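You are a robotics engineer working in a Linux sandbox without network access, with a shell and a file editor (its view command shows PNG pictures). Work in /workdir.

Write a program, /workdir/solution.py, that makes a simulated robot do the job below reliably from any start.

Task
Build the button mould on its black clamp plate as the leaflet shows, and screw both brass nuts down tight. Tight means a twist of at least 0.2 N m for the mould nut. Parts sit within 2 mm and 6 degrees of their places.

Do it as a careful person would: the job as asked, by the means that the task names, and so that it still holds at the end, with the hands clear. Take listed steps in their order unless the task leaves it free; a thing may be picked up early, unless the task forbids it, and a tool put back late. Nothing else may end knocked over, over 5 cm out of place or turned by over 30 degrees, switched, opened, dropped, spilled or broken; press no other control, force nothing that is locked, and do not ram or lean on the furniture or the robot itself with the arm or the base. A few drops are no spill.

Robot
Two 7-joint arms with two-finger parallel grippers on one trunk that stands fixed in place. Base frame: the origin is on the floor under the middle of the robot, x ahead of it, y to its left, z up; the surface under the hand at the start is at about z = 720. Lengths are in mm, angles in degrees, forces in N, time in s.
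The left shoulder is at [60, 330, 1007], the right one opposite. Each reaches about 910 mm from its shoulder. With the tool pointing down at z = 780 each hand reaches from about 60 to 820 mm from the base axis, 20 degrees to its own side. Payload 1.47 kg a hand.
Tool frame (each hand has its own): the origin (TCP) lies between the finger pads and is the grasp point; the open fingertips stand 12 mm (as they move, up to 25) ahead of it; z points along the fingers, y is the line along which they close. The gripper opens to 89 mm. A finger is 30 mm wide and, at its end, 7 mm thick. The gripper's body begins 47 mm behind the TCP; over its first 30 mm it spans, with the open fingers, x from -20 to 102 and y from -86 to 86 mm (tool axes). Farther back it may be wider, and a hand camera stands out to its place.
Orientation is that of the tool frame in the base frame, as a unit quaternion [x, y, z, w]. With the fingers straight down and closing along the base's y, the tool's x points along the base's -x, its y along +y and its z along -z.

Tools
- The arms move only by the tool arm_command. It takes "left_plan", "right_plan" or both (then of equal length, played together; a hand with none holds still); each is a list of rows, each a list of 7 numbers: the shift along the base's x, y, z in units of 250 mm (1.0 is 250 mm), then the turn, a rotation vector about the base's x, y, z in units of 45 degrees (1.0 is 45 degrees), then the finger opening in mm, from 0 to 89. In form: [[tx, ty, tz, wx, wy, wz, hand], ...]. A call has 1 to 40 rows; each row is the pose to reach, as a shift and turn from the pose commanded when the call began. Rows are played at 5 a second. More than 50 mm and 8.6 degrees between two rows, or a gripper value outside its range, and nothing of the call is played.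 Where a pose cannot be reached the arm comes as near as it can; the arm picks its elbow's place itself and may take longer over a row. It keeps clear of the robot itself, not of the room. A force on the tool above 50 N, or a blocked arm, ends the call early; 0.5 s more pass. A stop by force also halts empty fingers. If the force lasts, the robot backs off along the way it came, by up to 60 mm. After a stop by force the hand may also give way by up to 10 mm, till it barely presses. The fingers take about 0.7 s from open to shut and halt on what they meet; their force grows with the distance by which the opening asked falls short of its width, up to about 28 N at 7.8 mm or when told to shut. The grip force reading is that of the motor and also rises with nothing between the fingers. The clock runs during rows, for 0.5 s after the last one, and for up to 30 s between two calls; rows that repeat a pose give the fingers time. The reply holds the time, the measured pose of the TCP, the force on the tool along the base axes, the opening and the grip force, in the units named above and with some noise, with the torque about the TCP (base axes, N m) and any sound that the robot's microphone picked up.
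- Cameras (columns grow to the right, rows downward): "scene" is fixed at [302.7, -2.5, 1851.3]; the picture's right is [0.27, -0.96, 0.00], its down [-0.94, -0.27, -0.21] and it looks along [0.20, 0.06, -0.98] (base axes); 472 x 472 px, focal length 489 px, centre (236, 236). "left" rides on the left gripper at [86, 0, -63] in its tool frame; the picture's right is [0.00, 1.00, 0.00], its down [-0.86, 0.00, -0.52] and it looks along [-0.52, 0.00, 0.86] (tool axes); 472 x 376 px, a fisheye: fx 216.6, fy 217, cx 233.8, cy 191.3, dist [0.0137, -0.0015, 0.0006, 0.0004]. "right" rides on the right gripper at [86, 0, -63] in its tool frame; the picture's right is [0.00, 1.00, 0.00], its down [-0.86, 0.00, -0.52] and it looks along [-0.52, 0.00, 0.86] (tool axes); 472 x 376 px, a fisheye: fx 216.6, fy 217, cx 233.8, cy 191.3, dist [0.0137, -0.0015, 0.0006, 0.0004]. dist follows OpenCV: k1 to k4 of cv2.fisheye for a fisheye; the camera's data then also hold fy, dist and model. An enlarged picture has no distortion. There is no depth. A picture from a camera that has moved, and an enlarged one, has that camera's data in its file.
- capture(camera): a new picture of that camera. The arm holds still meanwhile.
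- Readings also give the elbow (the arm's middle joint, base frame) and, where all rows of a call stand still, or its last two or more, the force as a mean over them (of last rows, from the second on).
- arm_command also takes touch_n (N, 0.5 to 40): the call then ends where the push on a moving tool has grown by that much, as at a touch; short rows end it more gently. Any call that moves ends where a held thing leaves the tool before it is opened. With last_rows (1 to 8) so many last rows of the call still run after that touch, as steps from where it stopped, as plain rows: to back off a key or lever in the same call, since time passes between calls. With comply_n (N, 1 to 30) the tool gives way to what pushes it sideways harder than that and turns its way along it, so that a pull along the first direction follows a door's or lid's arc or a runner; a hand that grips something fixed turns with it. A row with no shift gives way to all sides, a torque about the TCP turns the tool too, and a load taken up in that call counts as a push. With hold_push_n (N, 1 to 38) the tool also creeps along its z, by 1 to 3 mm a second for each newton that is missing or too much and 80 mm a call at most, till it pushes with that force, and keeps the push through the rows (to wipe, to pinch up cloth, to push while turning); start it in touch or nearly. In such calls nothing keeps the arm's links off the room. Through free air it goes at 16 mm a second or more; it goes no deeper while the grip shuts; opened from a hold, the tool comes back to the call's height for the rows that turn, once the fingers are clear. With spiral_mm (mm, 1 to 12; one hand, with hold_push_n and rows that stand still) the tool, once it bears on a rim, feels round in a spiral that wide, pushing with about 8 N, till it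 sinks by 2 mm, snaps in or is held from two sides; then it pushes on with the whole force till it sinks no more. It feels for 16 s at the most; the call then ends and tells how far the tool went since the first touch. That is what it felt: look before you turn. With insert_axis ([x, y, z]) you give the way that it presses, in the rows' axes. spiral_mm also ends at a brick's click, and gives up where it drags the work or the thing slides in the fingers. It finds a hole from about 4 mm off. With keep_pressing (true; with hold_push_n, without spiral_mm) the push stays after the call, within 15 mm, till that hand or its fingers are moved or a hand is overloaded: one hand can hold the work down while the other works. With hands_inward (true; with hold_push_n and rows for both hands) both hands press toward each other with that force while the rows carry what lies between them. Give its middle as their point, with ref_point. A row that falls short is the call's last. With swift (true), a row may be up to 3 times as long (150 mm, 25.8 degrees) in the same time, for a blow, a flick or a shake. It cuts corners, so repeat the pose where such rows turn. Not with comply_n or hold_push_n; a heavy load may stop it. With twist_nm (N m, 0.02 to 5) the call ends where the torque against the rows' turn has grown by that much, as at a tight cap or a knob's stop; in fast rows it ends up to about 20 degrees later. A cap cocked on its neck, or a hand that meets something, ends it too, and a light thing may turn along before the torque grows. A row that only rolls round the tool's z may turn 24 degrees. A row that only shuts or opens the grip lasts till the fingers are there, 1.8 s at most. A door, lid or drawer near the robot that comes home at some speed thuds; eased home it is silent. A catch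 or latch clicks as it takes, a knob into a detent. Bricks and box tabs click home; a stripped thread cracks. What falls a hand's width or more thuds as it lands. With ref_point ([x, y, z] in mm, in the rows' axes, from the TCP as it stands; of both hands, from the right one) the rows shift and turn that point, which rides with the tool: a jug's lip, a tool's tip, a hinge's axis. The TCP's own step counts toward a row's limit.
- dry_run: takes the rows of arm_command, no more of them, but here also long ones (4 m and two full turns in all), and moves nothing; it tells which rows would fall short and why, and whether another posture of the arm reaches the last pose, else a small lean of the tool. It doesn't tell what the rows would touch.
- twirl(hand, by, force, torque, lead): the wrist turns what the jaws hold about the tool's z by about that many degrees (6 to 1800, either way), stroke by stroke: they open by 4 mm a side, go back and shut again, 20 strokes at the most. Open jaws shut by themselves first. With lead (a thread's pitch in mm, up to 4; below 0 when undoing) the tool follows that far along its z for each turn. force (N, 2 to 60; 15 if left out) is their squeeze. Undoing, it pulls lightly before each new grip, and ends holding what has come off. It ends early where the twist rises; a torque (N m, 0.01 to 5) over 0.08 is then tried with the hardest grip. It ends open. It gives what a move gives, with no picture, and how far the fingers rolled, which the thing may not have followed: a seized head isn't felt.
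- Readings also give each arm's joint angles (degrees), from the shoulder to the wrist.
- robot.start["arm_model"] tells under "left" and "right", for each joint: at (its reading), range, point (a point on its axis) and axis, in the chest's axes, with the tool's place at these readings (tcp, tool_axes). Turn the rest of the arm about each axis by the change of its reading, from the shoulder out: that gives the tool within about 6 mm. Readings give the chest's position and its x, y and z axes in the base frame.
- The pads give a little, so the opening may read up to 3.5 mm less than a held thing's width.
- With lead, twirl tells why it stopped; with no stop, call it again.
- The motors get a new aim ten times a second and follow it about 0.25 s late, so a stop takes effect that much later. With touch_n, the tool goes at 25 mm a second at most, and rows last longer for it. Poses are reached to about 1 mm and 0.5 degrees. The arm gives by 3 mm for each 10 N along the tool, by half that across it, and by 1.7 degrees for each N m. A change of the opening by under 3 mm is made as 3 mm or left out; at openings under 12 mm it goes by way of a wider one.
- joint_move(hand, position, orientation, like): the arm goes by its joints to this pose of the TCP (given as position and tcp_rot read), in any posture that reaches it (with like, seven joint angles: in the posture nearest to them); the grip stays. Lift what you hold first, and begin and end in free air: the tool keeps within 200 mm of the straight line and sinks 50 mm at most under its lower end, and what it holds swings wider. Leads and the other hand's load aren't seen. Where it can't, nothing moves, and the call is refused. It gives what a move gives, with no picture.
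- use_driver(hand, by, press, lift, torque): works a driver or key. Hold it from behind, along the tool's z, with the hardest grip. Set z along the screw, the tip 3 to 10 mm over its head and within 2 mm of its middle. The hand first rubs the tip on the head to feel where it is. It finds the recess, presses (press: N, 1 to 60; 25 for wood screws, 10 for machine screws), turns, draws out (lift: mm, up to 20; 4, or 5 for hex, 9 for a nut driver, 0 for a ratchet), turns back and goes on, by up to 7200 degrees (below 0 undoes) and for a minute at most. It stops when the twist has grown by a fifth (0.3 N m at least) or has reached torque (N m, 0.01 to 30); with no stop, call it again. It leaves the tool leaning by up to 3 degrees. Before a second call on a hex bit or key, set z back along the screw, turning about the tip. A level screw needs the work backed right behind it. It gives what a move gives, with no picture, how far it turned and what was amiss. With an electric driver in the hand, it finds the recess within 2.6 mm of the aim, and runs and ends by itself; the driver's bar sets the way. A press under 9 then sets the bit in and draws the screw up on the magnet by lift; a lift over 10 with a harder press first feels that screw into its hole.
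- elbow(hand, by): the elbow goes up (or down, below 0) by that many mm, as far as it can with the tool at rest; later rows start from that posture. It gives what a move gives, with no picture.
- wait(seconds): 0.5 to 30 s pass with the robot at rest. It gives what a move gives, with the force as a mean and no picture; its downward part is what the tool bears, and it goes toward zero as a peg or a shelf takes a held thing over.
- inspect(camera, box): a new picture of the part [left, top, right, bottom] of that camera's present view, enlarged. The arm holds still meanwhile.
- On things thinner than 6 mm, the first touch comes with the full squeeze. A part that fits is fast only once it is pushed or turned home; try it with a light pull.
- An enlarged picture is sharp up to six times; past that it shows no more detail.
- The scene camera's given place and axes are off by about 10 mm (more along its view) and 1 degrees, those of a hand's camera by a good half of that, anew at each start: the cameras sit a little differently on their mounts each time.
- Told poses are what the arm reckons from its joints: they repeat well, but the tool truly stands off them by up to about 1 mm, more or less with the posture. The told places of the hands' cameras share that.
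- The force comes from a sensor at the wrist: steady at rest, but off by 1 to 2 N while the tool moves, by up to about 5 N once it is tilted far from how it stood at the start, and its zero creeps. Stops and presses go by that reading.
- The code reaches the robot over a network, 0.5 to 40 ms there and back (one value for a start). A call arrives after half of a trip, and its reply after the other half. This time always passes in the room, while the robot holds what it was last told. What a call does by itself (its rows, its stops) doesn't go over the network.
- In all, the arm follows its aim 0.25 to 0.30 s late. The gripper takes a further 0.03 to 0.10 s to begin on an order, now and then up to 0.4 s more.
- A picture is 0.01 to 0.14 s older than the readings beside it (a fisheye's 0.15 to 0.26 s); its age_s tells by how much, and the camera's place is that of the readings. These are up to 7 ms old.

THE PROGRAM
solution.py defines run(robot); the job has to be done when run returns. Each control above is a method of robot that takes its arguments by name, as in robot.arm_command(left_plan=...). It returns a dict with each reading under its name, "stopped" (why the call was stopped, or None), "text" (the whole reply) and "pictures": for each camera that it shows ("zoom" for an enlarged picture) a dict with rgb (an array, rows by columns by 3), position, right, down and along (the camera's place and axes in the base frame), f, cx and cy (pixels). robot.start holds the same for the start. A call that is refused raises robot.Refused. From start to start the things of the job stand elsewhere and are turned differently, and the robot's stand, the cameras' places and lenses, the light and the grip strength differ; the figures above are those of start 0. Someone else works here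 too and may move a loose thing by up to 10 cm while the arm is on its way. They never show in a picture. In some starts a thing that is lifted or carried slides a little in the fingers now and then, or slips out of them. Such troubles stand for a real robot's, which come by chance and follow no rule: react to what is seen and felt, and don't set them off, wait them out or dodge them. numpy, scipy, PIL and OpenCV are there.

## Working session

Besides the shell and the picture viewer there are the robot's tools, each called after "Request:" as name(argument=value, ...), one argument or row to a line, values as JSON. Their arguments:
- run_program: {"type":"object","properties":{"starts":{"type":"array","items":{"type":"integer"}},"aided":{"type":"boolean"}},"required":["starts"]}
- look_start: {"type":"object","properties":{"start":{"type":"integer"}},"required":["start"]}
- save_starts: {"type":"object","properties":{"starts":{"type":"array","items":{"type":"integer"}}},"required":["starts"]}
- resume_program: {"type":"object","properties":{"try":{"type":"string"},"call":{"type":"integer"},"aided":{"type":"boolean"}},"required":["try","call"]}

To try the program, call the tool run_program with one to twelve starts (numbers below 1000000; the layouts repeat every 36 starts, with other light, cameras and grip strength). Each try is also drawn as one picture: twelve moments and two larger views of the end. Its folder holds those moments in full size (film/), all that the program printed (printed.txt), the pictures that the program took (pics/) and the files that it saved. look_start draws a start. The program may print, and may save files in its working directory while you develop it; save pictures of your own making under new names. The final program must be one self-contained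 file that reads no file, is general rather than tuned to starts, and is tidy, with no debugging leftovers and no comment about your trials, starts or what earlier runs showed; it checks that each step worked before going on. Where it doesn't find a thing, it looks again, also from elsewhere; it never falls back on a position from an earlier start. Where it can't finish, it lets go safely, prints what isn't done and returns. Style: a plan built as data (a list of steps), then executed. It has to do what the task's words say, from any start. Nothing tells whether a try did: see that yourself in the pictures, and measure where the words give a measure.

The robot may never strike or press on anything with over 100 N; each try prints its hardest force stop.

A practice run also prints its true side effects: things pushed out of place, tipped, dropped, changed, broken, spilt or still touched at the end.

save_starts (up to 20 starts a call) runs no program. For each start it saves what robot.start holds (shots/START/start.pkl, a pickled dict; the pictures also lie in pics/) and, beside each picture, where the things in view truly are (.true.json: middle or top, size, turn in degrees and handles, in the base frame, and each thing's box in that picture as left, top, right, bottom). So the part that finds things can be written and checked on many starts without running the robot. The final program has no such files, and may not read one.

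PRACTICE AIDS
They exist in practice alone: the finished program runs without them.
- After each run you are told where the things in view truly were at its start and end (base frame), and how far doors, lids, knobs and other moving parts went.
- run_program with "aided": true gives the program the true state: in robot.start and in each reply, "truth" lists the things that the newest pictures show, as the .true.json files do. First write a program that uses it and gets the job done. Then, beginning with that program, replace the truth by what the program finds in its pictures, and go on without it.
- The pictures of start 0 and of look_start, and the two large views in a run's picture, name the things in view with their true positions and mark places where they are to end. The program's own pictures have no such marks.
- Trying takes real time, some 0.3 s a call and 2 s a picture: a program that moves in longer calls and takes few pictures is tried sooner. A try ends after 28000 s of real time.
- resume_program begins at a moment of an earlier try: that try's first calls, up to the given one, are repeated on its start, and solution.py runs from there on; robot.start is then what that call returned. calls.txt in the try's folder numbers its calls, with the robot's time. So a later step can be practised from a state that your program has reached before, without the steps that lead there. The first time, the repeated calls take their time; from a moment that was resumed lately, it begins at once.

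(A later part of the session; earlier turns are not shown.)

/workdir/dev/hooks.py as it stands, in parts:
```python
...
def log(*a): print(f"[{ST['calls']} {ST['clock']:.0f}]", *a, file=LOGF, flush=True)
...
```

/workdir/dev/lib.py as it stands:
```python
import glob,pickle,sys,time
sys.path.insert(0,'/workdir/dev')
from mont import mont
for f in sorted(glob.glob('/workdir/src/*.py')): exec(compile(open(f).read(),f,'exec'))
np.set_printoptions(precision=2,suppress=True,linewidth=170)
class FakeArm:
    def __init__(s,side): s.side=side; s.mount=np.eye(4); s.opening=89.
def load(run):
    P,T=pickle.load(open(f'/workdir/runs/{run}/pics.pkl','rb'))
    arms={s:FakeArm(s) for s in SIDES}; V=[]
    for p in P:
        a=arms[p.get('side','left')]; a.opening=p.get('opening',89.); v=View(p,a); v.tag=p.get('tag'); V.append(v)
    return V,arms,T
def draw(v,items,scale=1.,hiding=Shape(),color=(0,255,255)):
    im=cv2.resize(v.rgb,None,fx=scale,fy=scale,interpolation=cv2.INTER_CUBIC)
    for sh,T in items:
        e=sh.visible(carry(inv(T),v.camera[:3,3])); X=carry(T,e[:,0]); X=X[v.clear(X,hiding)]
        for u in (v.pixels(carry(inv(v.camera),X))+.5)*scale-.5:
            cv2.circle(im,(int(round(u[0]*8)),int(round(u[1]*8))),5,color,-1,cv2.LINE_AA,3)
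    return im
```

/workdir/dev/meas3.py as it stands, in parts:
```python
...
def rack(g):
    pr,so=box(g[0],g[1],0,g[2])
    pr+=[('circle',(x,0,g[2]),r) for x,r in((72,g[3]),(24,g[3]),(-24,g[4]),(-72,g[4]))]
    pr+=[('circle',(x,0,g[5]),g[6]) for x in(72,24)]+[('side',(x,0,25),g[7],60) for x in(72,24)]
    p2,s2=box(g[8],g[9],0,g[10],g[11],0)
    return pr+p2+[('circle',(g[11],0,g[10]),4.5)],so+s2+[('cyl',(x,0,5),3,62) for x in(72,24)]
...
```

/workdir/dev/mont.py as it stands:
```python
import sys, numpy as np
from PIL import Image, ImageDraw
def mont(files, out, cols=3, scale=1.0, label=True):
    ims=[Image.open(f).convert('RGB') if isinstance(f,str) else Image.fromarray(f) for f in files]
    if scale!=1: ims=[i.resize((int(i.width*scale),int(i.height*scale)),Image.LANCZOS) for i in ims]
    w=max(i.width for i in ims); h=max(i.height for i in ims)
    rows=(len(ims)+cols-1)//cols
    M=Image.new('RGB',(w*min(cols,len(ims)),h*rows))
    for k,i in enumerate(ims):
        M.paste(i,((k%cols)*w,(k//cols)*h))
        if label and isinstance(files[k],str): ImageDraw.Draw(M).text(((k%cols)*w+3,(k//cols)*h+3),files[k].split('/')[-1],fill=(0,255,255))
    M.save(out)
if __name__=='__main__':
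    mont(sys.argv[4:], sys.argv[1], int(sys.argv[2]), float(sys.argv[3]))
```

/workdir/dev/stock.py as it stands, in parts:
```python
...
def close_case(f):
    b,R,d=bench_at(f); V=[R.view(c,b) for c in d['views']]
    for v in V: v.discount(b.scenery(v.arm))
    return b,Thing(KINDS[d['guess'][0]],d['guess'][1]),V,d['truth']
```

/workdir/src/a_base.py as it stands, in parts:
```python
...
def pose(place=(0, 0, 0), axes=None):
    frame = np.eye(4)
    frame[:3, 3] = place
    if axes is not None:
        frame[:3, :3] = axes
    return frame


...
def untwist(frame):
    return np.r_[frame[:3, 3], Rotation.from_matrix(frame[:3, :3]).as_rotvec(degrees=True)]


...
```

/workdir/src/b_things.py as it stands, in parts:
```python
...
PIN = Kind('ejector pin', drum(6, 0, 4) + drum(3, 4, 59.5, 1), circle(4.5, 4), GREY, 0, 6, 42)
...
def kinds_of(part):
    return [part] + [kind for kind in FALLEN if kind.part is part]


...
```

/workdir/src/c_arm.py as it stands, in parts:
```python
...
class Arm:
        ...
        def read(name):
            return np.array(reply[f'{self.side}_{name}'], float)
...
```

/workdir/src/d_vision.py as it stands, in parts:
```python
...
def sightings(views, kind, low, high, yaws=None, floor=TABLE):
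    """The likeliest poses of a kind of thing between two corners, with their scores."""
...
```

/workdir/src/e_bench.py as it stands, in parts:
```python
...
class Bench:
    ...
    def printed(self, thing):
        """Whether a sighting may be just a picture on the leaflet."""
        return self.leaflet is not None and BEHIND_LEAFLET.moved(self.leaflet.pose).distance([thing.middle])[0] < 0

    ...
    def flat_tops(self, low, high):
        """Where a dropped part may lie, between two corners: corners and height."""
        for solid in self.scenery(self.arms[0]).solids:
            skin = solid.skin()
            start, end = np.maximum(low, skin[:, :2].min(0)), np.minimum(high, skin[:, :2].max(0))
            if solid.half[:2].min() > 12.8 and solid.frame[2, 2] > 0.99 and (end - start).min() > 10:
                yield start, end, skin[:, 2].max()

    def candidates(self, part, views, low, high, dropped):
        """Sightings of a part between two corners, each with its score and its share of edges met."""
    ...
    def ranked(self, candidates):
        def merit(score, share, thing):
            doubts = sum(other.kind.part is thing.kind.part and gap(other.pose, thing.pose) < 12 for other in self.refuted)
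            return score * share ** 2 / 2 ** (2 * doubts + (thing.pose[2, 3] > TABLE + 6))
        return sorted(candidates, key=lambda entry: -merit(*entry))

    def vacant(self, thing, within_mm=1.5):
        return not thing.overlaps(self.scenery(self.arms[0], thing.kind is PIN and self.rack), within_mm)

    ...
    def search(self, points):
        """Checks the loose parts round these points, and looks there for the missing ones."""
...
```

```bash
cd /workdir; awk '/checkpoint 1 /{f=1} /checkpoint 2 /{f=0} f' runs/035_start40/log.txt | cut -c1-420; cd runs/035_start40/ov; python /workdir/dev/mont.py /tmp/m.png 3 0.55 0115_over.jpg 0135_close.jpg 0141_close.jpg 0147_close.jpg 0153_close.jpg 0181_over.jpg 0184_hover.jpg 0267_over.jpg 0270_hover.jpg
```

```text
[113 201] checkpoint 1 real 382 cpu 74
[113 201] STEP ejector pin (17, 0, 20) right 5.1 [785.08 -15.54 724.    30.17] lean 30 hold [-12.31   0.    70.83] yaw at seat 30
[115 205]   overhead [-0.54 -0.29 -0.  ] 1.0
[118 210]   hover [ 0.05  0.38 -0.  ] 0.96
[120 214]   shut 5.9 [-0.03  0.01 -0.33 -0.03 -0.01 -0.06] [-0.3  0.1 -0.3] [ 0.   -0.04 -0.04]
[121 214]   noted [-0.06  0.07  0.    0.   -0.   -0.  ]  5.9 truth [ 0.29 -0.55  0.27] tilt 0
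[123 217]     !stopped arm_command stopped in row 5 (right hand): the held thing left the tool; the commanded pose is now the measured one
[123 217] TROUBLE the right hand did not get there (stopped in row 5 (right hand): the held thing left the tool; the commanded pose is now the measured one)
[128 222]   check 0 [-1.88 -1.67 -0.26 -1.74  0.04 -0.  ] 0.37
[128 222]   check 4 [ 0.77  0.35  4.19 -0.58 -1.16 -0.  ] 0.32
[128 222] REVIEW ejector pin False False
[133 225]   rated [('ejector pin', 0.6, 0.71, 784, -16, 724, 90), ('fallen ejector pin', 0.36, 0.78, 802, -15, 734, -1), ('ejector pin', 0.6, 0.34, 783, -62, 724, 90), ('fallen ejector pin', 0.36, 0.58, 801, -15, 735, -175)]
[139 242]    close ejector pin 0.6 0.43 [781. -15. 754.] 0 true [([785.0, 32.0, 754.0], 0), ([803.0, -16.0, 739.0], 96)]
[145 258]    close ejector pin 0.6 0.41 [785. -15. 754.] 0 true [([785.0, 32.0, 754.0], 0), ([803.0, -16.0, 739.0], 96)]
[151 271]    close ejector pin 0.6 0.15 [786. -63. 754.] 0 true [([803.0, -16.0, 739.0], 96)]
[157 280]    close ejector pin 0.16 0.21 [ 671. -106.  764.] 0 true []
[157 280] stock 17 of 17 gone [] new [('ejector pin', 781, -15, 724, 90)]
[157 280] STEP ejector pin (17, 0, 20) right 5.1 [784.66  32.85 724.    30.17] lean 30 hold [-12.31   0.    70.83] yaw at seat 30
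[159 291]   overhead [-0.33 -0.7  -0.  ] 1.0
[162 297]   hover [-0.11 -0.07 -0.  ] 0.96
[164 301]   shut 5.9 [-0.11 -0.14 -0.15 -0.04  0.14  0.28] [-0.1 -0.2 -0.1] [ 0.02  0.   -0.01]
[165 301]   noted [-0.27  0.4  -0.   -0.   -0.    0.  ]  5.9 truth [ 0.61 -0.46  0.24] tilt 1
[168 305]   mould [0.19 0.25 0.01] 0.9 at point [-0.25  0.19]
[171 311]   in hand [ 0.38  0.01  0.09  0.01 -0.3  -0.03] (0, 0, 0, 1.0) 5.9 truth [ 0.65 -0.39  0.04] tilt 0
[173 315]     down [ 0.58  0.51 -0.15] [-0.9 -0.5  3.7] [ 0.02  0.02 -0.01]
[174 315]   in hand [ 0.69 -0.03  0.25 -0.04 -0.54  0.06] (0, 0, 0, 1.0) 5.9 truth [-0.39 -0.64  0.1 ] tilt 1
[174 315]     lowered [ 1.77 -0.05  0.16 -0.16 -0.8  -0.02]
[179 321]   check 0 [ 0.44 -0.38  0.72 -0.21  0.08  0.  ] 0.97
```

View /tmp/m.png

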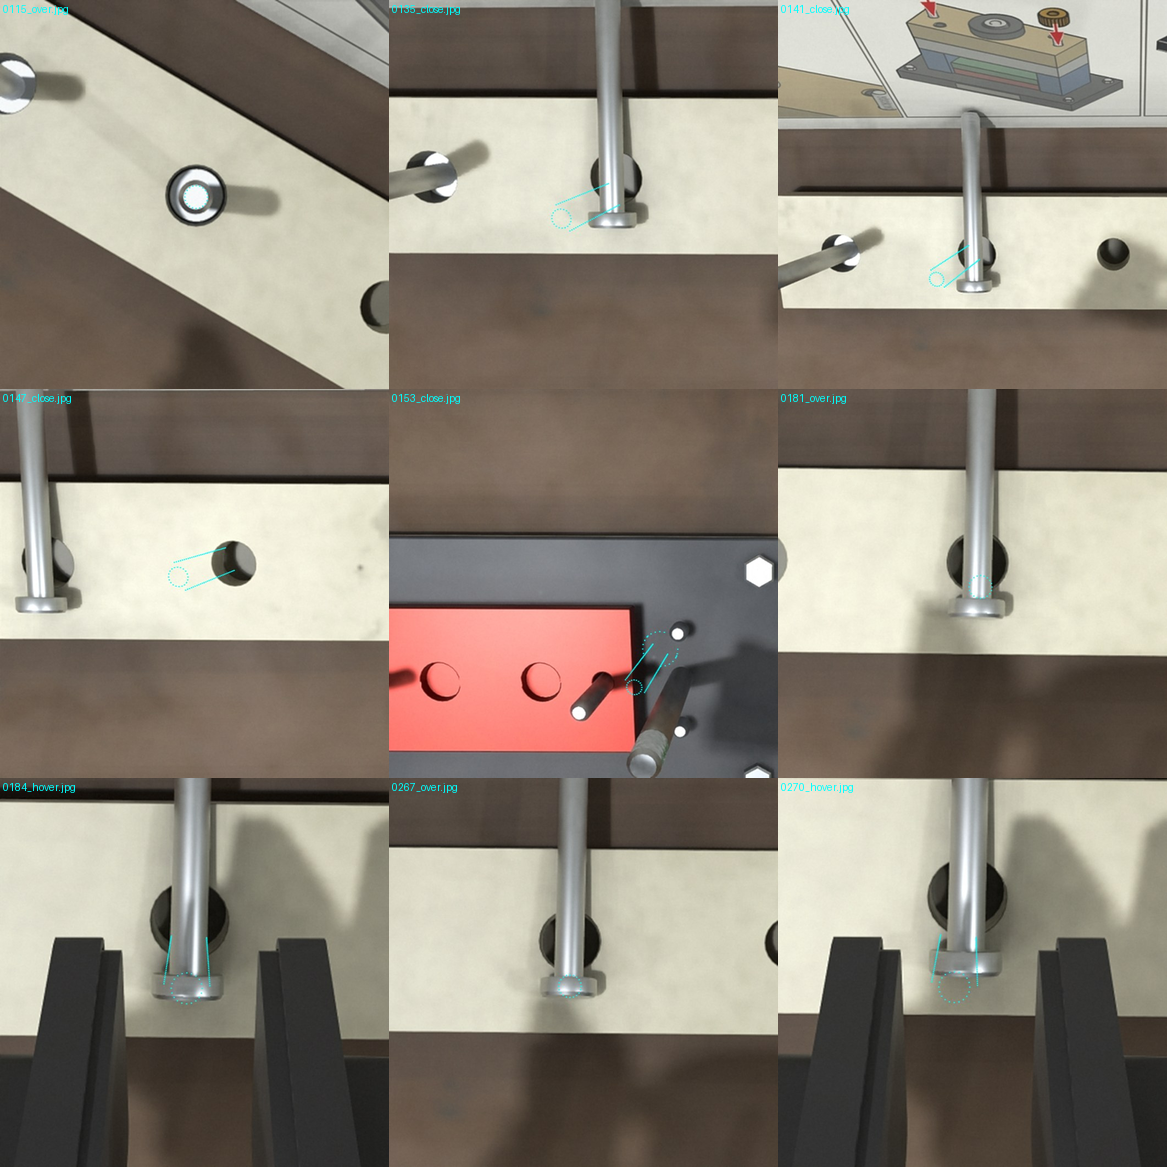

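```bash
cd /workdir; cat dev/stock.py; for r in 035_start46 035_start47; do echo == $r; grep -vE "check |noted|in hand|mould|lowered|  down|twirl|checkpoint|calibrated" runs/$r/log.txt | grep -B3 -A12 TROUBLE | cut -c1-250 | head -70; done
```

```text
exec(open('/workdir/dev/lib.py').read())
KINDS={k.name:k for k in [CLAMP,RACK,STAND,LEAFLET]+[s.kind for s in PLAN]}; KINDS.update(dict(enumerate(FALLEN)))
def log(*a): print(*a)
def show(*a,**k): pass
class FakeRobot:
    Refused=KeyError
    def __init__(s,start): s.start=start
def bench_of(state):
    import os
    s=pickle.load(open(state,'rb')); b=Bench(FakeRobot(pickle.load(open(os.path.dirname(state)+'/start.pkl','rb'))))
    for a,v in zip(b.arms,s['arms']): a.mount,a.table_chroma,a.aim,a.asked,b.clamp[a]=v[:5]
    b.fixtures=[Thing(KINDS[k],p) for k,p in s['fixtures']]; b.leaflet,b.rack=b.fixtures[:2]
    b.loose=[Thing(KINDS[k],p) for k,p in s['loose']]; b.done=dict.fromkeys(PLAN[:s['done']])
    return b
def views_of(b,f):
    d=pickle.load(open(f,'rb')); V=[]
    for pic,side,at,op in d['views']:
        a=b.arms[SIDES.index(side)]; a.tool,a.opening=at,op; V.append(View(pic,a))
    return V,d
def crops(V,thing,half=35,n=4,out=220,overlay=True,hiding=Shape()):
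    ims=[]
    for v in V:
        if v.shows(thing.top[None],20)[0]:
            c=carry(inv(v.camera),(thing.top+thing.pose[:3,3])/2); u=v.pixels(c); r=half*v.focal/c[2]; s=out/(2*r)
            M=np.array([[s,0,out/2-s*u[0]],[0,s,out/2-s*u[1]]]); im=cv2.warpAffine(v.rgb,M,(out,out),flags=cv2.INTER_CUBIC)
            if overlay:
                e=thing.kind.shape.visible(carry(inv(thing.pose),v.camera[:3,3])); X=carry(thing.pose,e[:,0]); X=X[v.clear(X,hiding)]
                for p in v.pixels(carry(inv(v.camera),X))@M[:,:2].T+M[:,2]: cv2.circle(im,(int(p[0]*8),int(p[1]*8)),5,(0,255,255),-1,cv2.LINE_AA,3)
            ims.append(im)
    return (ims+[np.zeros((out,out,3),np.uint8)]*n)[:n]

def dump(*a): pass
class Run:
    def __init__(s,name):
        s.dir=glob.glob(f'/workdir/runs/{name}')[0]; s.meta=pickle.load(open(s.dir+'/views.pkl','rb'))
        s.files=sorted(glob.glob(s.dir+'/pics/*_zoom.png'),key=lambda f:int(f.split('/')[-1].split('_')[0]))
        s.index={m['call']:i for i,m in enumerate(s.meta)}
        s.b=bench_of(sorted(glob.glob(s.dir+'/state_*.pkl'))[0])
    def view(s,call,b=None):
        i=s.index[call]; m=s.meta[i]; a=(b or s.b).arms[SIDES.index(m['side'])]; a.tool,a.opening=m['tool'],m['opening']
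        return View(dict(m,rgb=cv2.imread(s.files[i])[...,::-1].copy()),a)
    def cases(s,*tags):
        return [(c,t,KINDS.get(k),p,Shape(solids=tuple(Solid(*x) for x in h))) for c,t,k,p,h in pickle.load(open(s.dir+'/cases.pkl','rb')) if t in tags]
def bench_at(f):
    """the bench as a close_ or stock_ dump has it"""
    import os
    d=pickle.load(open(f,'rb')); R=Run(f.split('/')[-2]); b=bench_of(sorted(glob.glob(os.path.dirname(f)+'/state_*.pkl'))[0])
    b.loose=[Thing(KINDS[k],p) for k,p in d['old']]; b.done=dict.fromkeys(PLAN[i] for i in d['done'])
    b.refuted=[Thing(KINDS[k],p) for k,p in d.get('refuted',[])]
    if 'fixtures' in d: b.fixtures=[Thing(KINDS[k],p) for k,p in d['fixtures']]; b.leaflet,b.rack=b.fixtures[:2]
    return b,R,d
def close_case(f):
    b,R,d=bench_at(f); V=[R.view(c,b) for c in d['views']]
    for v in V: v.discount(b.scenery(v.arm))
    return b,Thing(KINDS[d['guess'][0]],d['guess'][1]),V,d['truth']
== 035_start46
[103 173]   shut 6.1 [-0.01  0.05 -0.65 -0.19  0.1   0.12] [0.6 0.  0.7] [-0.03  0.05 -0.01]
[104 173]   hidden
[109 180]     !stopped arm_command stopped in row 7 (left hand): the held thing left the tool; the commanded pose is now the measured one
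[109 180] TROUBLE the left hand did not get there (stopped in row 7 (left hand): the held thing left the tool; the commanded pose is now the measured one)
[114 185] REVIEW ejector pin True True
[118 188] REVIEW ejector pin True True
[123 190] stock 16 of 16 gone [] new []
[123 190] STEP ejector pin (-17, 0, 20) left 2.0 [734.33  84.93 724.   -14.98] lean 10 hold [-4.28  0.   68.86] yaw at seat -60
[125 193]   overhead [ 0.21 -0.42 -0.  ] 0.99
[128 198]   hover [ 0.02  0.19 -0.  ] 0.95
[130 203]   shut 6.1 [ 0.05 -0.09  0.37  0.   -0.05  0.37] [0.4 0.2 0.5] [-0.04  0.04 -0.02]
[131 203]   hidden
[145 223] STEP retainer plate (0, 0, 24) left 5.3 [438.43 439.09 720.    12.41] lean 0 hold [ 0.    0.   25.09] yaw at seat -90
[147 227]   overhead [ 0.33 -0.18 -0.09] 1.0
[150 235]   hover [-0.55  0.04  0.03] 1.0
[152 238]   shut 50.0 [-0.54 -0.11 -0.51 -0.2  -0.25 -0.05] [0.3 0.6 0.1] [-0.08 -0.01  0.  ]
--
[310 536]   overhead [ 0.1  -0.56 -0.  ] 1.0
[313 543]   hover [-0.44 -0.07 -0.  ] 0.98
[315 547]   shut 0.0 [-0.59 -0.38  0.16  0.    0.   -0.  ] [0.5 0.  0. ] [ 0.    0.09 -0.02]
[316 548] TROUBLE the fingers missed the core insert
[322 556]   rated [('core insert', 0.5, 0.92, 414, 155, 720, 0), ('fallen core insert', 0.52, 0.68, 415, 156, 720, 0), ('fallen core insert', 0.15, 0.33, 415, 157, 720, 100), ('fallen core insert', 0.15, 0.29, 415, 156, 720, -82)]
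[328 565]    close core insert 0.5 0.96 [415. 156. 730.] 0 true [([415.0, 155.0, 730.0], 0)]
[328 565] stock 8 of 8 gone ['core insert'] new [('core insert', 415, 156, 720, 0)]
[328 565] STEP core insert (-17, 0, 60) right 1.5 [414.63 156.07 720.    60.  ] lean 0 hold [ 0.    0.   35.46] yaw at seat 75
[331 574]   overhead [-0.34 -0.39 -0.  ] 1.0
[334 581]   hover [-0.24  0.17 -0.  ] 0.94
[336 585]   shut 17.2 [-0.57 -0.05  0.26  0.    0.   -0.  ] [0.3 0.2 0.6] [-0.02  0.07 -0.02]
[351 605] STEP guide pillar (49, 16, 54) right 4.4 [ 610.96 -152.78  720.     15.  ] lean 10 hold [-10.31   0.    49.04] yaw at seat 15
[353 610]   overhead [0.21 0.2  0.  ] 1.0
[356 617]   hover [ 0.01 -0.13  0.  ] 0.88
[358 620]   shut 10.1 [-0.05 -0.34  0.24 -0.05  0.06  0.  ] [ 0.1 -0.1  0.3] [ 0.02  0.03 -0.02]
[373 641] STEP guide pillar (-49, -16, 54) left 6.2 [608.93 281.24 720.     0.  ] lean 10 hold [-4.31  0.   49.04] yaw at seat 45
== 035_start47
[131 214]   shut 5.9 [ 0.3   0.79  0.08  0.12  0.18 -0.04] [ 0.3 -0.1  0. ] [ 0.01  0.03 -0.01]
[134 217]     !stopped arm_command stopped in row 6 (right hand): the held thing left the tool; the commanded pose is now the measured one
[134 217]     !sound thud
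[134 217] TROUBLE the right hand did not get there (stopped in row 6 (right hand): the held thing left the tool; the commanded pose is now the measured one)
[139 222] REVIEW ejector pin False False
[143 226] REVIEW ejector pin True True
[148 227]   rated [('fallen ejector pin', 0.44, 0.8, 793, -18, 720, -83), ('fallen ejector pin', 0.44, 0.48, 793, -18, 720, 94), ('ejector pin', 0.28, 0.41, 612, -82, 744, 0), ('ejector pin', 0.6, 0.18, 736, -67, 724, 90)]
[154 246]    close fallen ejector pin 0.39 0.7 [792. -19. 725.] 93 true [([792.0, -19.0, 724.0], 93)]
[154 246] stock 16 of 16 gone [] new [('fallen ejector pin', 792, -19, 720, -84)]
[154 246] CHOICE inf inf inf
[154 246] DRAG fallen ejector pin left [791.94 -18.64 720.   -84.21] to [731.91  85.26 -84.21] 1.0
[159 283]     dragged [ 0.53 -1.04 -7.64] [ 1.5 -2.5  4.8]
[160 284]     MISS [-2.36 -0.12  1.43  0.02 -0.24 -0.1 ] [ 0.3 -0.2  0.1]
[166 288]   rated [('fallen ejector pin', 0.44, 0.41, 792, -12, 720, 93), ('fallen ejector pin', 0.44, 0.41, 790, -10, 720, -89), ('fallen ejector pin', 0.17, 0.45, 675, 206, 737, -24), ('ejector pin', 0.38, 0.24, 625, -38, 743, 0)]
[173 307]    close fallen ejector pin 0.39 0.76 [789. -10. 725.] 93 true [([789.0, -10.0, 724.0], 93)]
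[173 307] stock 16 of 16 gone [] new [('fallen ejector pin', 789, -10, 720, -88)]
--
[214 427]   overhead [-1.56  0.28 -0.87] 0.73
[217 434]   hover [ 1.87 -0.52  1.37] 0.71
[219 439]   shut 0.0 [ 1.54  0.41 -2.27 -0.    0.21  0.13] [ 0.3 -0.4  2.5] [ 0.03 -0.01  0.  ]
[220 440] TROUBLE the fingers missed the fallen ejector pin
[224 444] REVIEW ejector pin True True
[230 451]   rated [('ejector pin', 0.6, 0.29, 737, -19, 724, 90), ('ejector pin', 0.26, 0.59, 620, -170, 746, 0), ('fallen ejector pin', 0.37, 0.48, 769, 11, 727, 67), ('fallen ejector pin', 0.37, 0.46, 769, 11, 727, -112)]
[237 470]    close ejector pin 0.6 0.16 [736. -18. 754.] 0 true [([768.0, 12.0, 724.0], 93)]
[243 489]    close ejector pin 0.14 0.39 [ 610. -156.  767.] 7 true []
[250 512]    close fallen ejector pin 0.33 0.47 [769.  11. 730.] 85 true [([768.0, 12.0, 724.0], 93)]
[257 528]    close ejector pin 0.2 0.24 [621. -44. 764.] 0 true [([611.0, -82.0, 770.0], 0)]
[257 528] stock 16 of 16 gone [] new [('fallen ejector pin', 768, 11, 725, -110)]
[257 528] CHOICE inf inf 29.9
[257 528] SHIFT fallen ejector pin right [ 767.87   10.57 -110.27] lean 50 to [475.   0. 150.]
[259 543]   overhead [-1.08 -0.13 -1.56] 0.7
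[262 551]   hover [ 0.73 -0.47  1.35] 0.77
[264 554]   shut 0.0 [ 1.33  0.48 -1.72 -0.2   0.28 -0.09] [ 0.6 -0.8  2.1] [0.09 0.02 0.01]
[265 556] TROUBLE the fingers missed the fallen ejector pin
[269 560] REVIEW ejector pin False True
[275 566]   rated [('fallen ejector pin', 0.4, 0.55, 767, 13, 720, -105), ('fallen ejector pin', 0.4, 0.53, 766, 11, 727, 72), ('ejector pin', 0.34, 0.34, 603, -161, 734, 0), ('ejector pin', 0.6, 0.18, 736, -163, 724, 90)]
[281 582]    close fallen ejector pin 0.33 0.68 [766.  13. 725.] 93 true [([765.0, 13.0, 724.0], 93)]
[281 582] stock 17 of 17 gone [] new [('fallen ejector pin', 766, 13, 720, -105)]
[281 582] CHOICE inf inf 0.6
[281 582] SHIFT ejector pin right [611.67 -83.21  44.94] lean 0 to [445.  30.  45.]
[284 596]   overhead [0.38 1.01 0.  ] 1.0
[287 601]   hover [0.17 0.11 0.  ] 1.0
[289 605]   shut 5.9 [ 0.48 -0.   -0.8  -0.22 -0.02 -0.19] [ 0.4 -0.5  0. ] [0.06 0.06 0.  ]
[294 614]   SLID [-0.1  -0.11 -1.75 -0.    0.07  0.  ] (0, 0, 0, 1.0) 5.9 truth [-0.37  0.01 -0.48] tilt 0
[296 618]     set down [0.23 0.41 0.24] [ 0.4 -0.6  0.6]
[298 621] CHOICE inf inf 29.6
```

```bash
cd /workdir; awk '/^\[173 307\] stock/{f=1} /checkpoint 3 /{f=0} f' runs/035_start47/log.txt | grep -vE "noted|mould|  down|rated" | cut -c1-200; awk '/checkpoint 2 /{f=1} /checkpoint 3 /{f=0} f' runs/035_start46/log.txt | cut -c1-200 | head -24
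```

```text
[173 307] stock 16 of 16 gone [] new [('fallen ejector pin', 789, -10, 720, -88)]
[173 307] CHOICE inf inf inf
[173 307] DRAG fallen ejector pin right [789.49  -9.56 720.   -88.46] to [729.5   94.36 -88.46] -5.6
[177 335]     dragged [ 0.13 -0.2  -6.51] [ 1.3 -3.3  4.8]
[178 337]     MISS [-1.28 -0.78  2.49  0.03 -0.11  0.01] [-0.1 -0.6 -0.3]
[192 365]    close ejector pin 0.15 0.49 [613. -84. 774.] 0 true [([611.0, -82.0, 770.0], 0)]
[199 380]    close fallen ejector pin 0.33 0.56 [770.  10. 731.] 80 true [([770.0, 11.0, 724.0], 93)]
[206 395]    close ejector pin 0.24 0.26 [620. -39. 773.] 0 true [([611.0, -82.0, 770.0], 0)]
[212 408]    close ejector pin 0.24 0.15 [593. -37. 773.] 0 true [([611.0, -82.0, 770.0], 0)]
[212 408] stock 16 of 16 gone [] new [('fallen ejector pin', 769, 9, 727, -115)]
[212 408] CHOICE inf inf 27.5
[212 408] SHIFT fallen ejector pin right [ 769.31    9.34 -115.05] lean 50 to [475.   0. 150.]
[214 427]   overhead [-1.56  0.28 -0.87] 0.73
[217 434]   hover [ 1.87 -0.52  1.37] 0.71
[219 439]   shut 0.0 [ 1.54  0.41 -2.27 -0.    0.21  0.13] [ 0.3 -0.4  2.5] [ 0.03 -0.01  0.  ]
[220 440] TROUBLE the fingers missed the fallen ejector pin
[224 444]   check 0 [-0.14  0.92 -0.77 -0.2   1.02 -0.  ] 0.76
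[224 444] REVIEW ejector pin True True
[237 470]    close ejector pin 0.6 0.16 [736. -18. 754.] 0 true [([768.0, 12.0, 724.0], 93)]
[243 489]    close ejector pin 0.14 0.39 [ 610. -156.  767.] 7 true []
[250 512]    close fallen ejector pin 0.33 0.47 [769.  11. 730.] 85 true [([768.0, 12.0, 724.0], 93)]
[257 528]    close ejector pin 0.2 0.24 [621. -44. 764.] 0 true [([611.0, -82.0, 770.0], 0)]
[257 528] stock 16 of 16 gone [] new [('fallen ejector pin', 768, 11, 725, -110)]
[257 528] CHOICE inf inf 29.9
[257 528] SHIFT fallen ejector pin right [ 767.87   10.57 -110.27] lean 50 to [475.   0. 150.]
[259 543]   overhead [-1.08 -0.13 -1.56] 0.7
[262 551]   hover [ 0.73 -0.47  1.35] 0.77
[264 554]   shut 0.0 [ 1.33  0.48 -1.72 -0.2   0.28 -0.09] [ 0.6 -0.8  2.1] [0.09 0.02 0.01]
[265 556] TROUBLE the fingers missed the fallen ejector pin
[269 560]   check 0 [ 2.    1.64  0.37 -0.05 -0.27 -0.  ] 0.76
[269 560] REVIEW ejector pin False True
[281 582]    close fallen ejector pin 0.33 0.68 [766.  13. 725.] 93 true [([765.0, 13.0, 724.0], 93)]
[281 582] stock 17 of 17 gone [] new [('fallen ejector pin', 766, 13, 720, -105)]
[281 582] CHOICE inf inf 0.6
[281 582] SHIFT ejector pin right [611.67 -83.21  44.94] lean 0 to [445.  30.  45.]
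[284 596]   overhead [0.38 1.01 0.  ] 1.0
[287 601]   hover [0.17 0.11 0.  ] 1.0
[289 605]   shut 5.9 [ 0.48 -0.   -0.8  -0.22 -0.02 -0.19] [ 0.4 -0.5  0. ] [0.06 0.06 0.  ]
[294 614]   SLID [-0.1  -0.11 -1.75 -0.    0.07  0.  ] (0, 0, 0, 1.0) 5.9 truth [-0.37  0.01 -0.48] tilt 0
[296 618]     set down [0.23 0.41 0.24] [ 0.4 -0.6  0.6]
[298 621] CHOICE inf inf 29.6
[298 621] SHIFT fallen ejector pin right [ 765.83   12.92 -105.39] lean 40 to [430. -45. 150.]
[300 626]   overhead [-0.07 -0.08 -1.63] 0.71
[303 634]   hover [ 0.01 -0.75  1.89] 0.88
[305 637]   shut 5.9 [ 0.17  0.18  0.29 -0.06 -0.22  0.24] [ 0.1 -0.5 -0.6] [ 0.1  -0.01  0.  ]
[310 649]   SLID [ 0.14 -0.23 -5.59 -0.19 -0.25 -0.22] (4, 0, 0, 0.83) 5.9 truth [0.62 0.1  5.69] tilt 93
[312 652]     set down [ 0.02  0.12 -7.34] [ 0.3 -1.4  0.2]
[319 658] stock 17 of 17 gone [] new []
[319 658] CHOICE inf 0.9 0.3
[319 658] LIFT fallen ejector pin right [429.59 -46.29 720.     0.     0.   149.56] to [419.44 -46.19 750.01] roll 96 -86
[321 666]   overhead [ 0.1   0.31 -0.82] 0.72
[324 674]   hover [ 0.18 -1.13  0.91] 0.91
[326 678]   shut 5.9 [-0.04 -0.23  0.06 -0.   -0.04 -0.09] [ 0.4 -1.   0.3] [0.1  0.06 0.05]
[332 692]   in hand [-0.23  0.04  0.    0.03  0.06  0.06] (0, 0, 0, 0.96) 5.9 truth [ 1.12 -0.41  0.42] tilt 1
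[334 696]     set down [-0.26  0.33 -0.93] [ 0.1 -1.2  0.8]
[342 707] stock 17 of 17 gone [] new []
[342 707] STEP ejector pin (17, 0, 20) right 0.6 [445.45  30.1  720.    44.95] lean 0 hold [ 0.    0.   66.63] yaw at seat 45
[344 710]   overhead [-0.12  0.43  0.  ] 1.0
[347 716]   hover [-0.3   0.07  0.  ] 0.88
[349 720]   shut 5.9 [ 0.18 -0.03 -0.07 -0.11 -0.04  0.18] [ 0.4 -0.3  0.3] [0.02 0.04 0.02]
[356 731]   in hand [-0.01  0.01  0.01  0.    0.01 -0.  ] (0, 0, 0, 1.0) 5.9 truth [ 0.16 -0.31  0.4 ] tilt 0
[359 734]   in hand [-0.12  0.01 -0.01  0.    0.11 -0.  ] (0, 0, 0, 1.0) 5.9 truth [0.37 0.36 0.11] tilt 0
[359 734]     lowered [ 0.63 -0.2   0.14  0.06 -0.04 -0.05]
[364 740]   check 0 [ 1.04 -0.05  0.41 -0.07 -0.06  0.  ] 0.99
[364 740] STEP ejector pin (-17, 0, 20) right 0.6 [415.12 -45.11 720.    44.99] lean 0 hold [ 0.    0.   66.63] yaw at seat 45
[366 743]   overhead [0.17 0.07 0.  ] 0.99
[369 749]   hover [-0.72  0.41  0.  ] 0.84
[371 753]   shut 5.9 [ 0.61  0.1  -0.07 -0.11 -0.04 -0.19] [ 0.5 -0.5  0.5] [0.04 0.07 0.03]
[378 764]   in hand [ 0.    0.01 -0.04  0.   -0.01 -0.  ] (0, 0, 0, 1.0) 5.9 truth [-0.51 -0.13 -0.35] tilt 0
[381 767]   in hand [-0.3   0.04 -0.03 -0.    0.26 -0.  ] (0, 0, 0, 0.95) 5.9 truth [ 0.27  0.46 -0.02] tilt 0
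[381 767]     lowered [ 0.54 -0.17  0.27  0.15  0.31 -0.13]
[386 773]   check 0 [ 0.98 -0.09  0.23 -0.04 -0.11  0.  ] 0.99
[123 190] checkpoint 2 real 363 cpu 58
[123 190] STEP ejector pin (-17, 0, 20) left 2.0 [734.33  84.93 724.   -14.98] lean 10 hold [-4.28  0.   68.86] yaw at seat -60
[125 193]   overhead [ 0.21 -0.42 -0.  ] 0.99
[128 198]   hover [ 0.02  0.19 -0.  ] 0.95
[130 203]   shut 6.1 [ 0.05 -0.09  0.37  0.   -0.05  0.37] [0.4 0.2 0.5] [-0.04  0.04 -0.02]
[131 203]   hidden
[134 207]   mould [ 0.09 -0.08  0.25] 0.9 at point [0.16 0.09]
[137 213]   in hand [ 0.13  0.2  -0.08  0.01 -0.1  -0.05] (0, 0, 0, 1.0) 6.1 truth [ 0.36 -0.29  0.23] tilt 0
[139 217]     down [ 0.51 -0.91 -0.09] [-0.9  1.3  4.8] [-0.04  0.13 -0.04]
[140 217]   in hand [ 0.07  0.05  0.03  0.   -0.04 -0.01] (0, 0, 0, 1.0) 6.1 truth [ 0.16 -0.53  0.31] tilt 1
[140 217]     lowered [ 1.13  0.13 -0.06  0.08 -0.05  0.04]
[145 223]   check 0 [ 0.77 -0.03  0.21 -0.06  0.01  0.  ] 0.99
```

```bash
cd /workdir; cat > /tmp/a.py <<'E'
exec(open('/workdir/dev/stock.py').read())
for f in ['close_0139','close_0145']:
    b,g,V,t=close_case(f'/workdir/runs/035_start40/{f}.pkl')
    p=g.pose[:2,3]
    seen=b.ranked(b.candidates(PIN,V,p-25,p+25,True))
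    for s,sh,x in seen[:6]:
        print(f,x.kind.name,round(s,2),round(sh,2),untwist(x.pose).round(1),b.vacant(x,2.6),b.printed(x))
    print('leaflet',untwist(b.leaflet.pose),'rack',untwist(b.rack.pose))
    for k in kinds_of(PIN)[1:]:
        for lo,hi,fl in b.flat_tops(p-25,p+25):
            print(' top',lo,hi,fl,[(round(s,2),untwist(x.pose)[[0,1,5]].round()) for s,x in sightings(V,k,lo,hi,floor=fl)[:3]])
E
python /tmp/a.py
```

```text
close_0139 fallen ejector pin 0.32 0.82 [801.7 -15.4 734.4  -0.    4.3  -0.5] True False
close_0139 ejector pin 0.6 0.4 [784.3 -15.6 724.    0.    0.   90.4] True False
close_0139 fallen ejector pin 0.32 0.63 [ 800.   -15.7  735.1  -42.     0.5 -173.6] True False
close_0139 fallen ejector pin 0.15 0.64 [805.5 -15.4 733.5  37.7  -1.7 174.5] True False
close_0139 ejector pin 0.11 0.44 [776.7 -15.  736.    0.    0.    0. ] True False
close_0139 ejector pin 0.1 0.44 [776.7 -15.  736.    0.    0.    0. ] True False
leaflet [829.4  -33.05 720.     0.     0.   -89.21] rack [785.18 -39.34 720.     0.     0.    90.35]
 top [764.6 -40.8] [805.77   9.2 ] 736.0 [(0.32, array([803., -16.,   0.])), (0.05, array([768., -13.,  89.])), (0.05, array([768., -27.,  89.]))]
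close_0145 ejector pin 0.6 0.45 [785.9 -15.1 724.    0.    0.   90.4] True False
close_0145 fallen ejector pin 0.3 0.77 [802.5 -15.7 734.1  -0.    4.3  -0.5] True False
close_0145 fallen ejector pin 0.3 0.61 [ 803.2  -15.9  734.2  -42.     0.6 -173.4] True False
close_0145 fallen ejector pin 0.19 0.6 [ 803.4  -16.3  733.5  -37.5   -1.4 -173.5] True False
close_0145 ejector pin 0.11 0.48 [778.1 -15.3 736.    0.    0.    0. ] True False
close_0145 ejector pin 0.11 0.43 [783.6 -14.8 736.    0.    0.    0. ] True False
leaflet [829.4  -33.05 720.     0.     0.   -89.21] rack [785.18 -39.34 720.     0.     0.    90.35]
 top [777.07 -40.36] [805.77   9.64] 736.0 [(0.3, array([804., -16.,   0.])), (0.05, array([795.,   9., -65.])), (0.04, array([801., -40.,  89.]))]
```

```bash
cd /workdir; grep -h -B0 "TROUBLE.*left the tool" runs/*/log.txt | wc -l; python - <<'E'
import glob,re,collections
C=collections.Counter(); N=collections.Counter()
for f in sorted(glob.glob('/workdir/runs/*/log.txt')):
    cur=None
    for l in open(f):
        m=re.search(r'\] (STEP|LIFT|SHIFT) ((?:fallen )?\w+ \w+)',l)
        if m: cur=m[2]
        if ' shut ' in l and cur: N[cur]+=1
        if 'TROUBLE' in l and 'left the tool' in l: C[cur]+=1
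for k in N: print(k,C[k],N[k])
E
ls runs/*/close_*.pkl | cut -d/ -f2 | uniq -c | tr '\n' ' '
```

```text
63
ejector plate 1 79
ejector pin 7 121
retainer plate 3 58
return spring 5 104
riser block 2 87
core plate 4 49
core insert 2 66
guide pillar 0 117
cavity plate 1 57
sprue bush 0 28
locating ring 0 28
mould nut 6 132
fallen return spring 0 10
fallen riser block 0 5
fallen guide pillar 0 14
fallen ejector pin 0 37
fallen sprue bush 0 3
fallen core insert 0 1
fallen ejector plate 0 53
fallen core plate 0 7
fallen cavity plate 0 31
fallen retainer plate 0 3
     80 034_start38      40 034_start39      73 034_start43       9 034_start45       5 035_start40       1 035_start46      11 035_start47 
```

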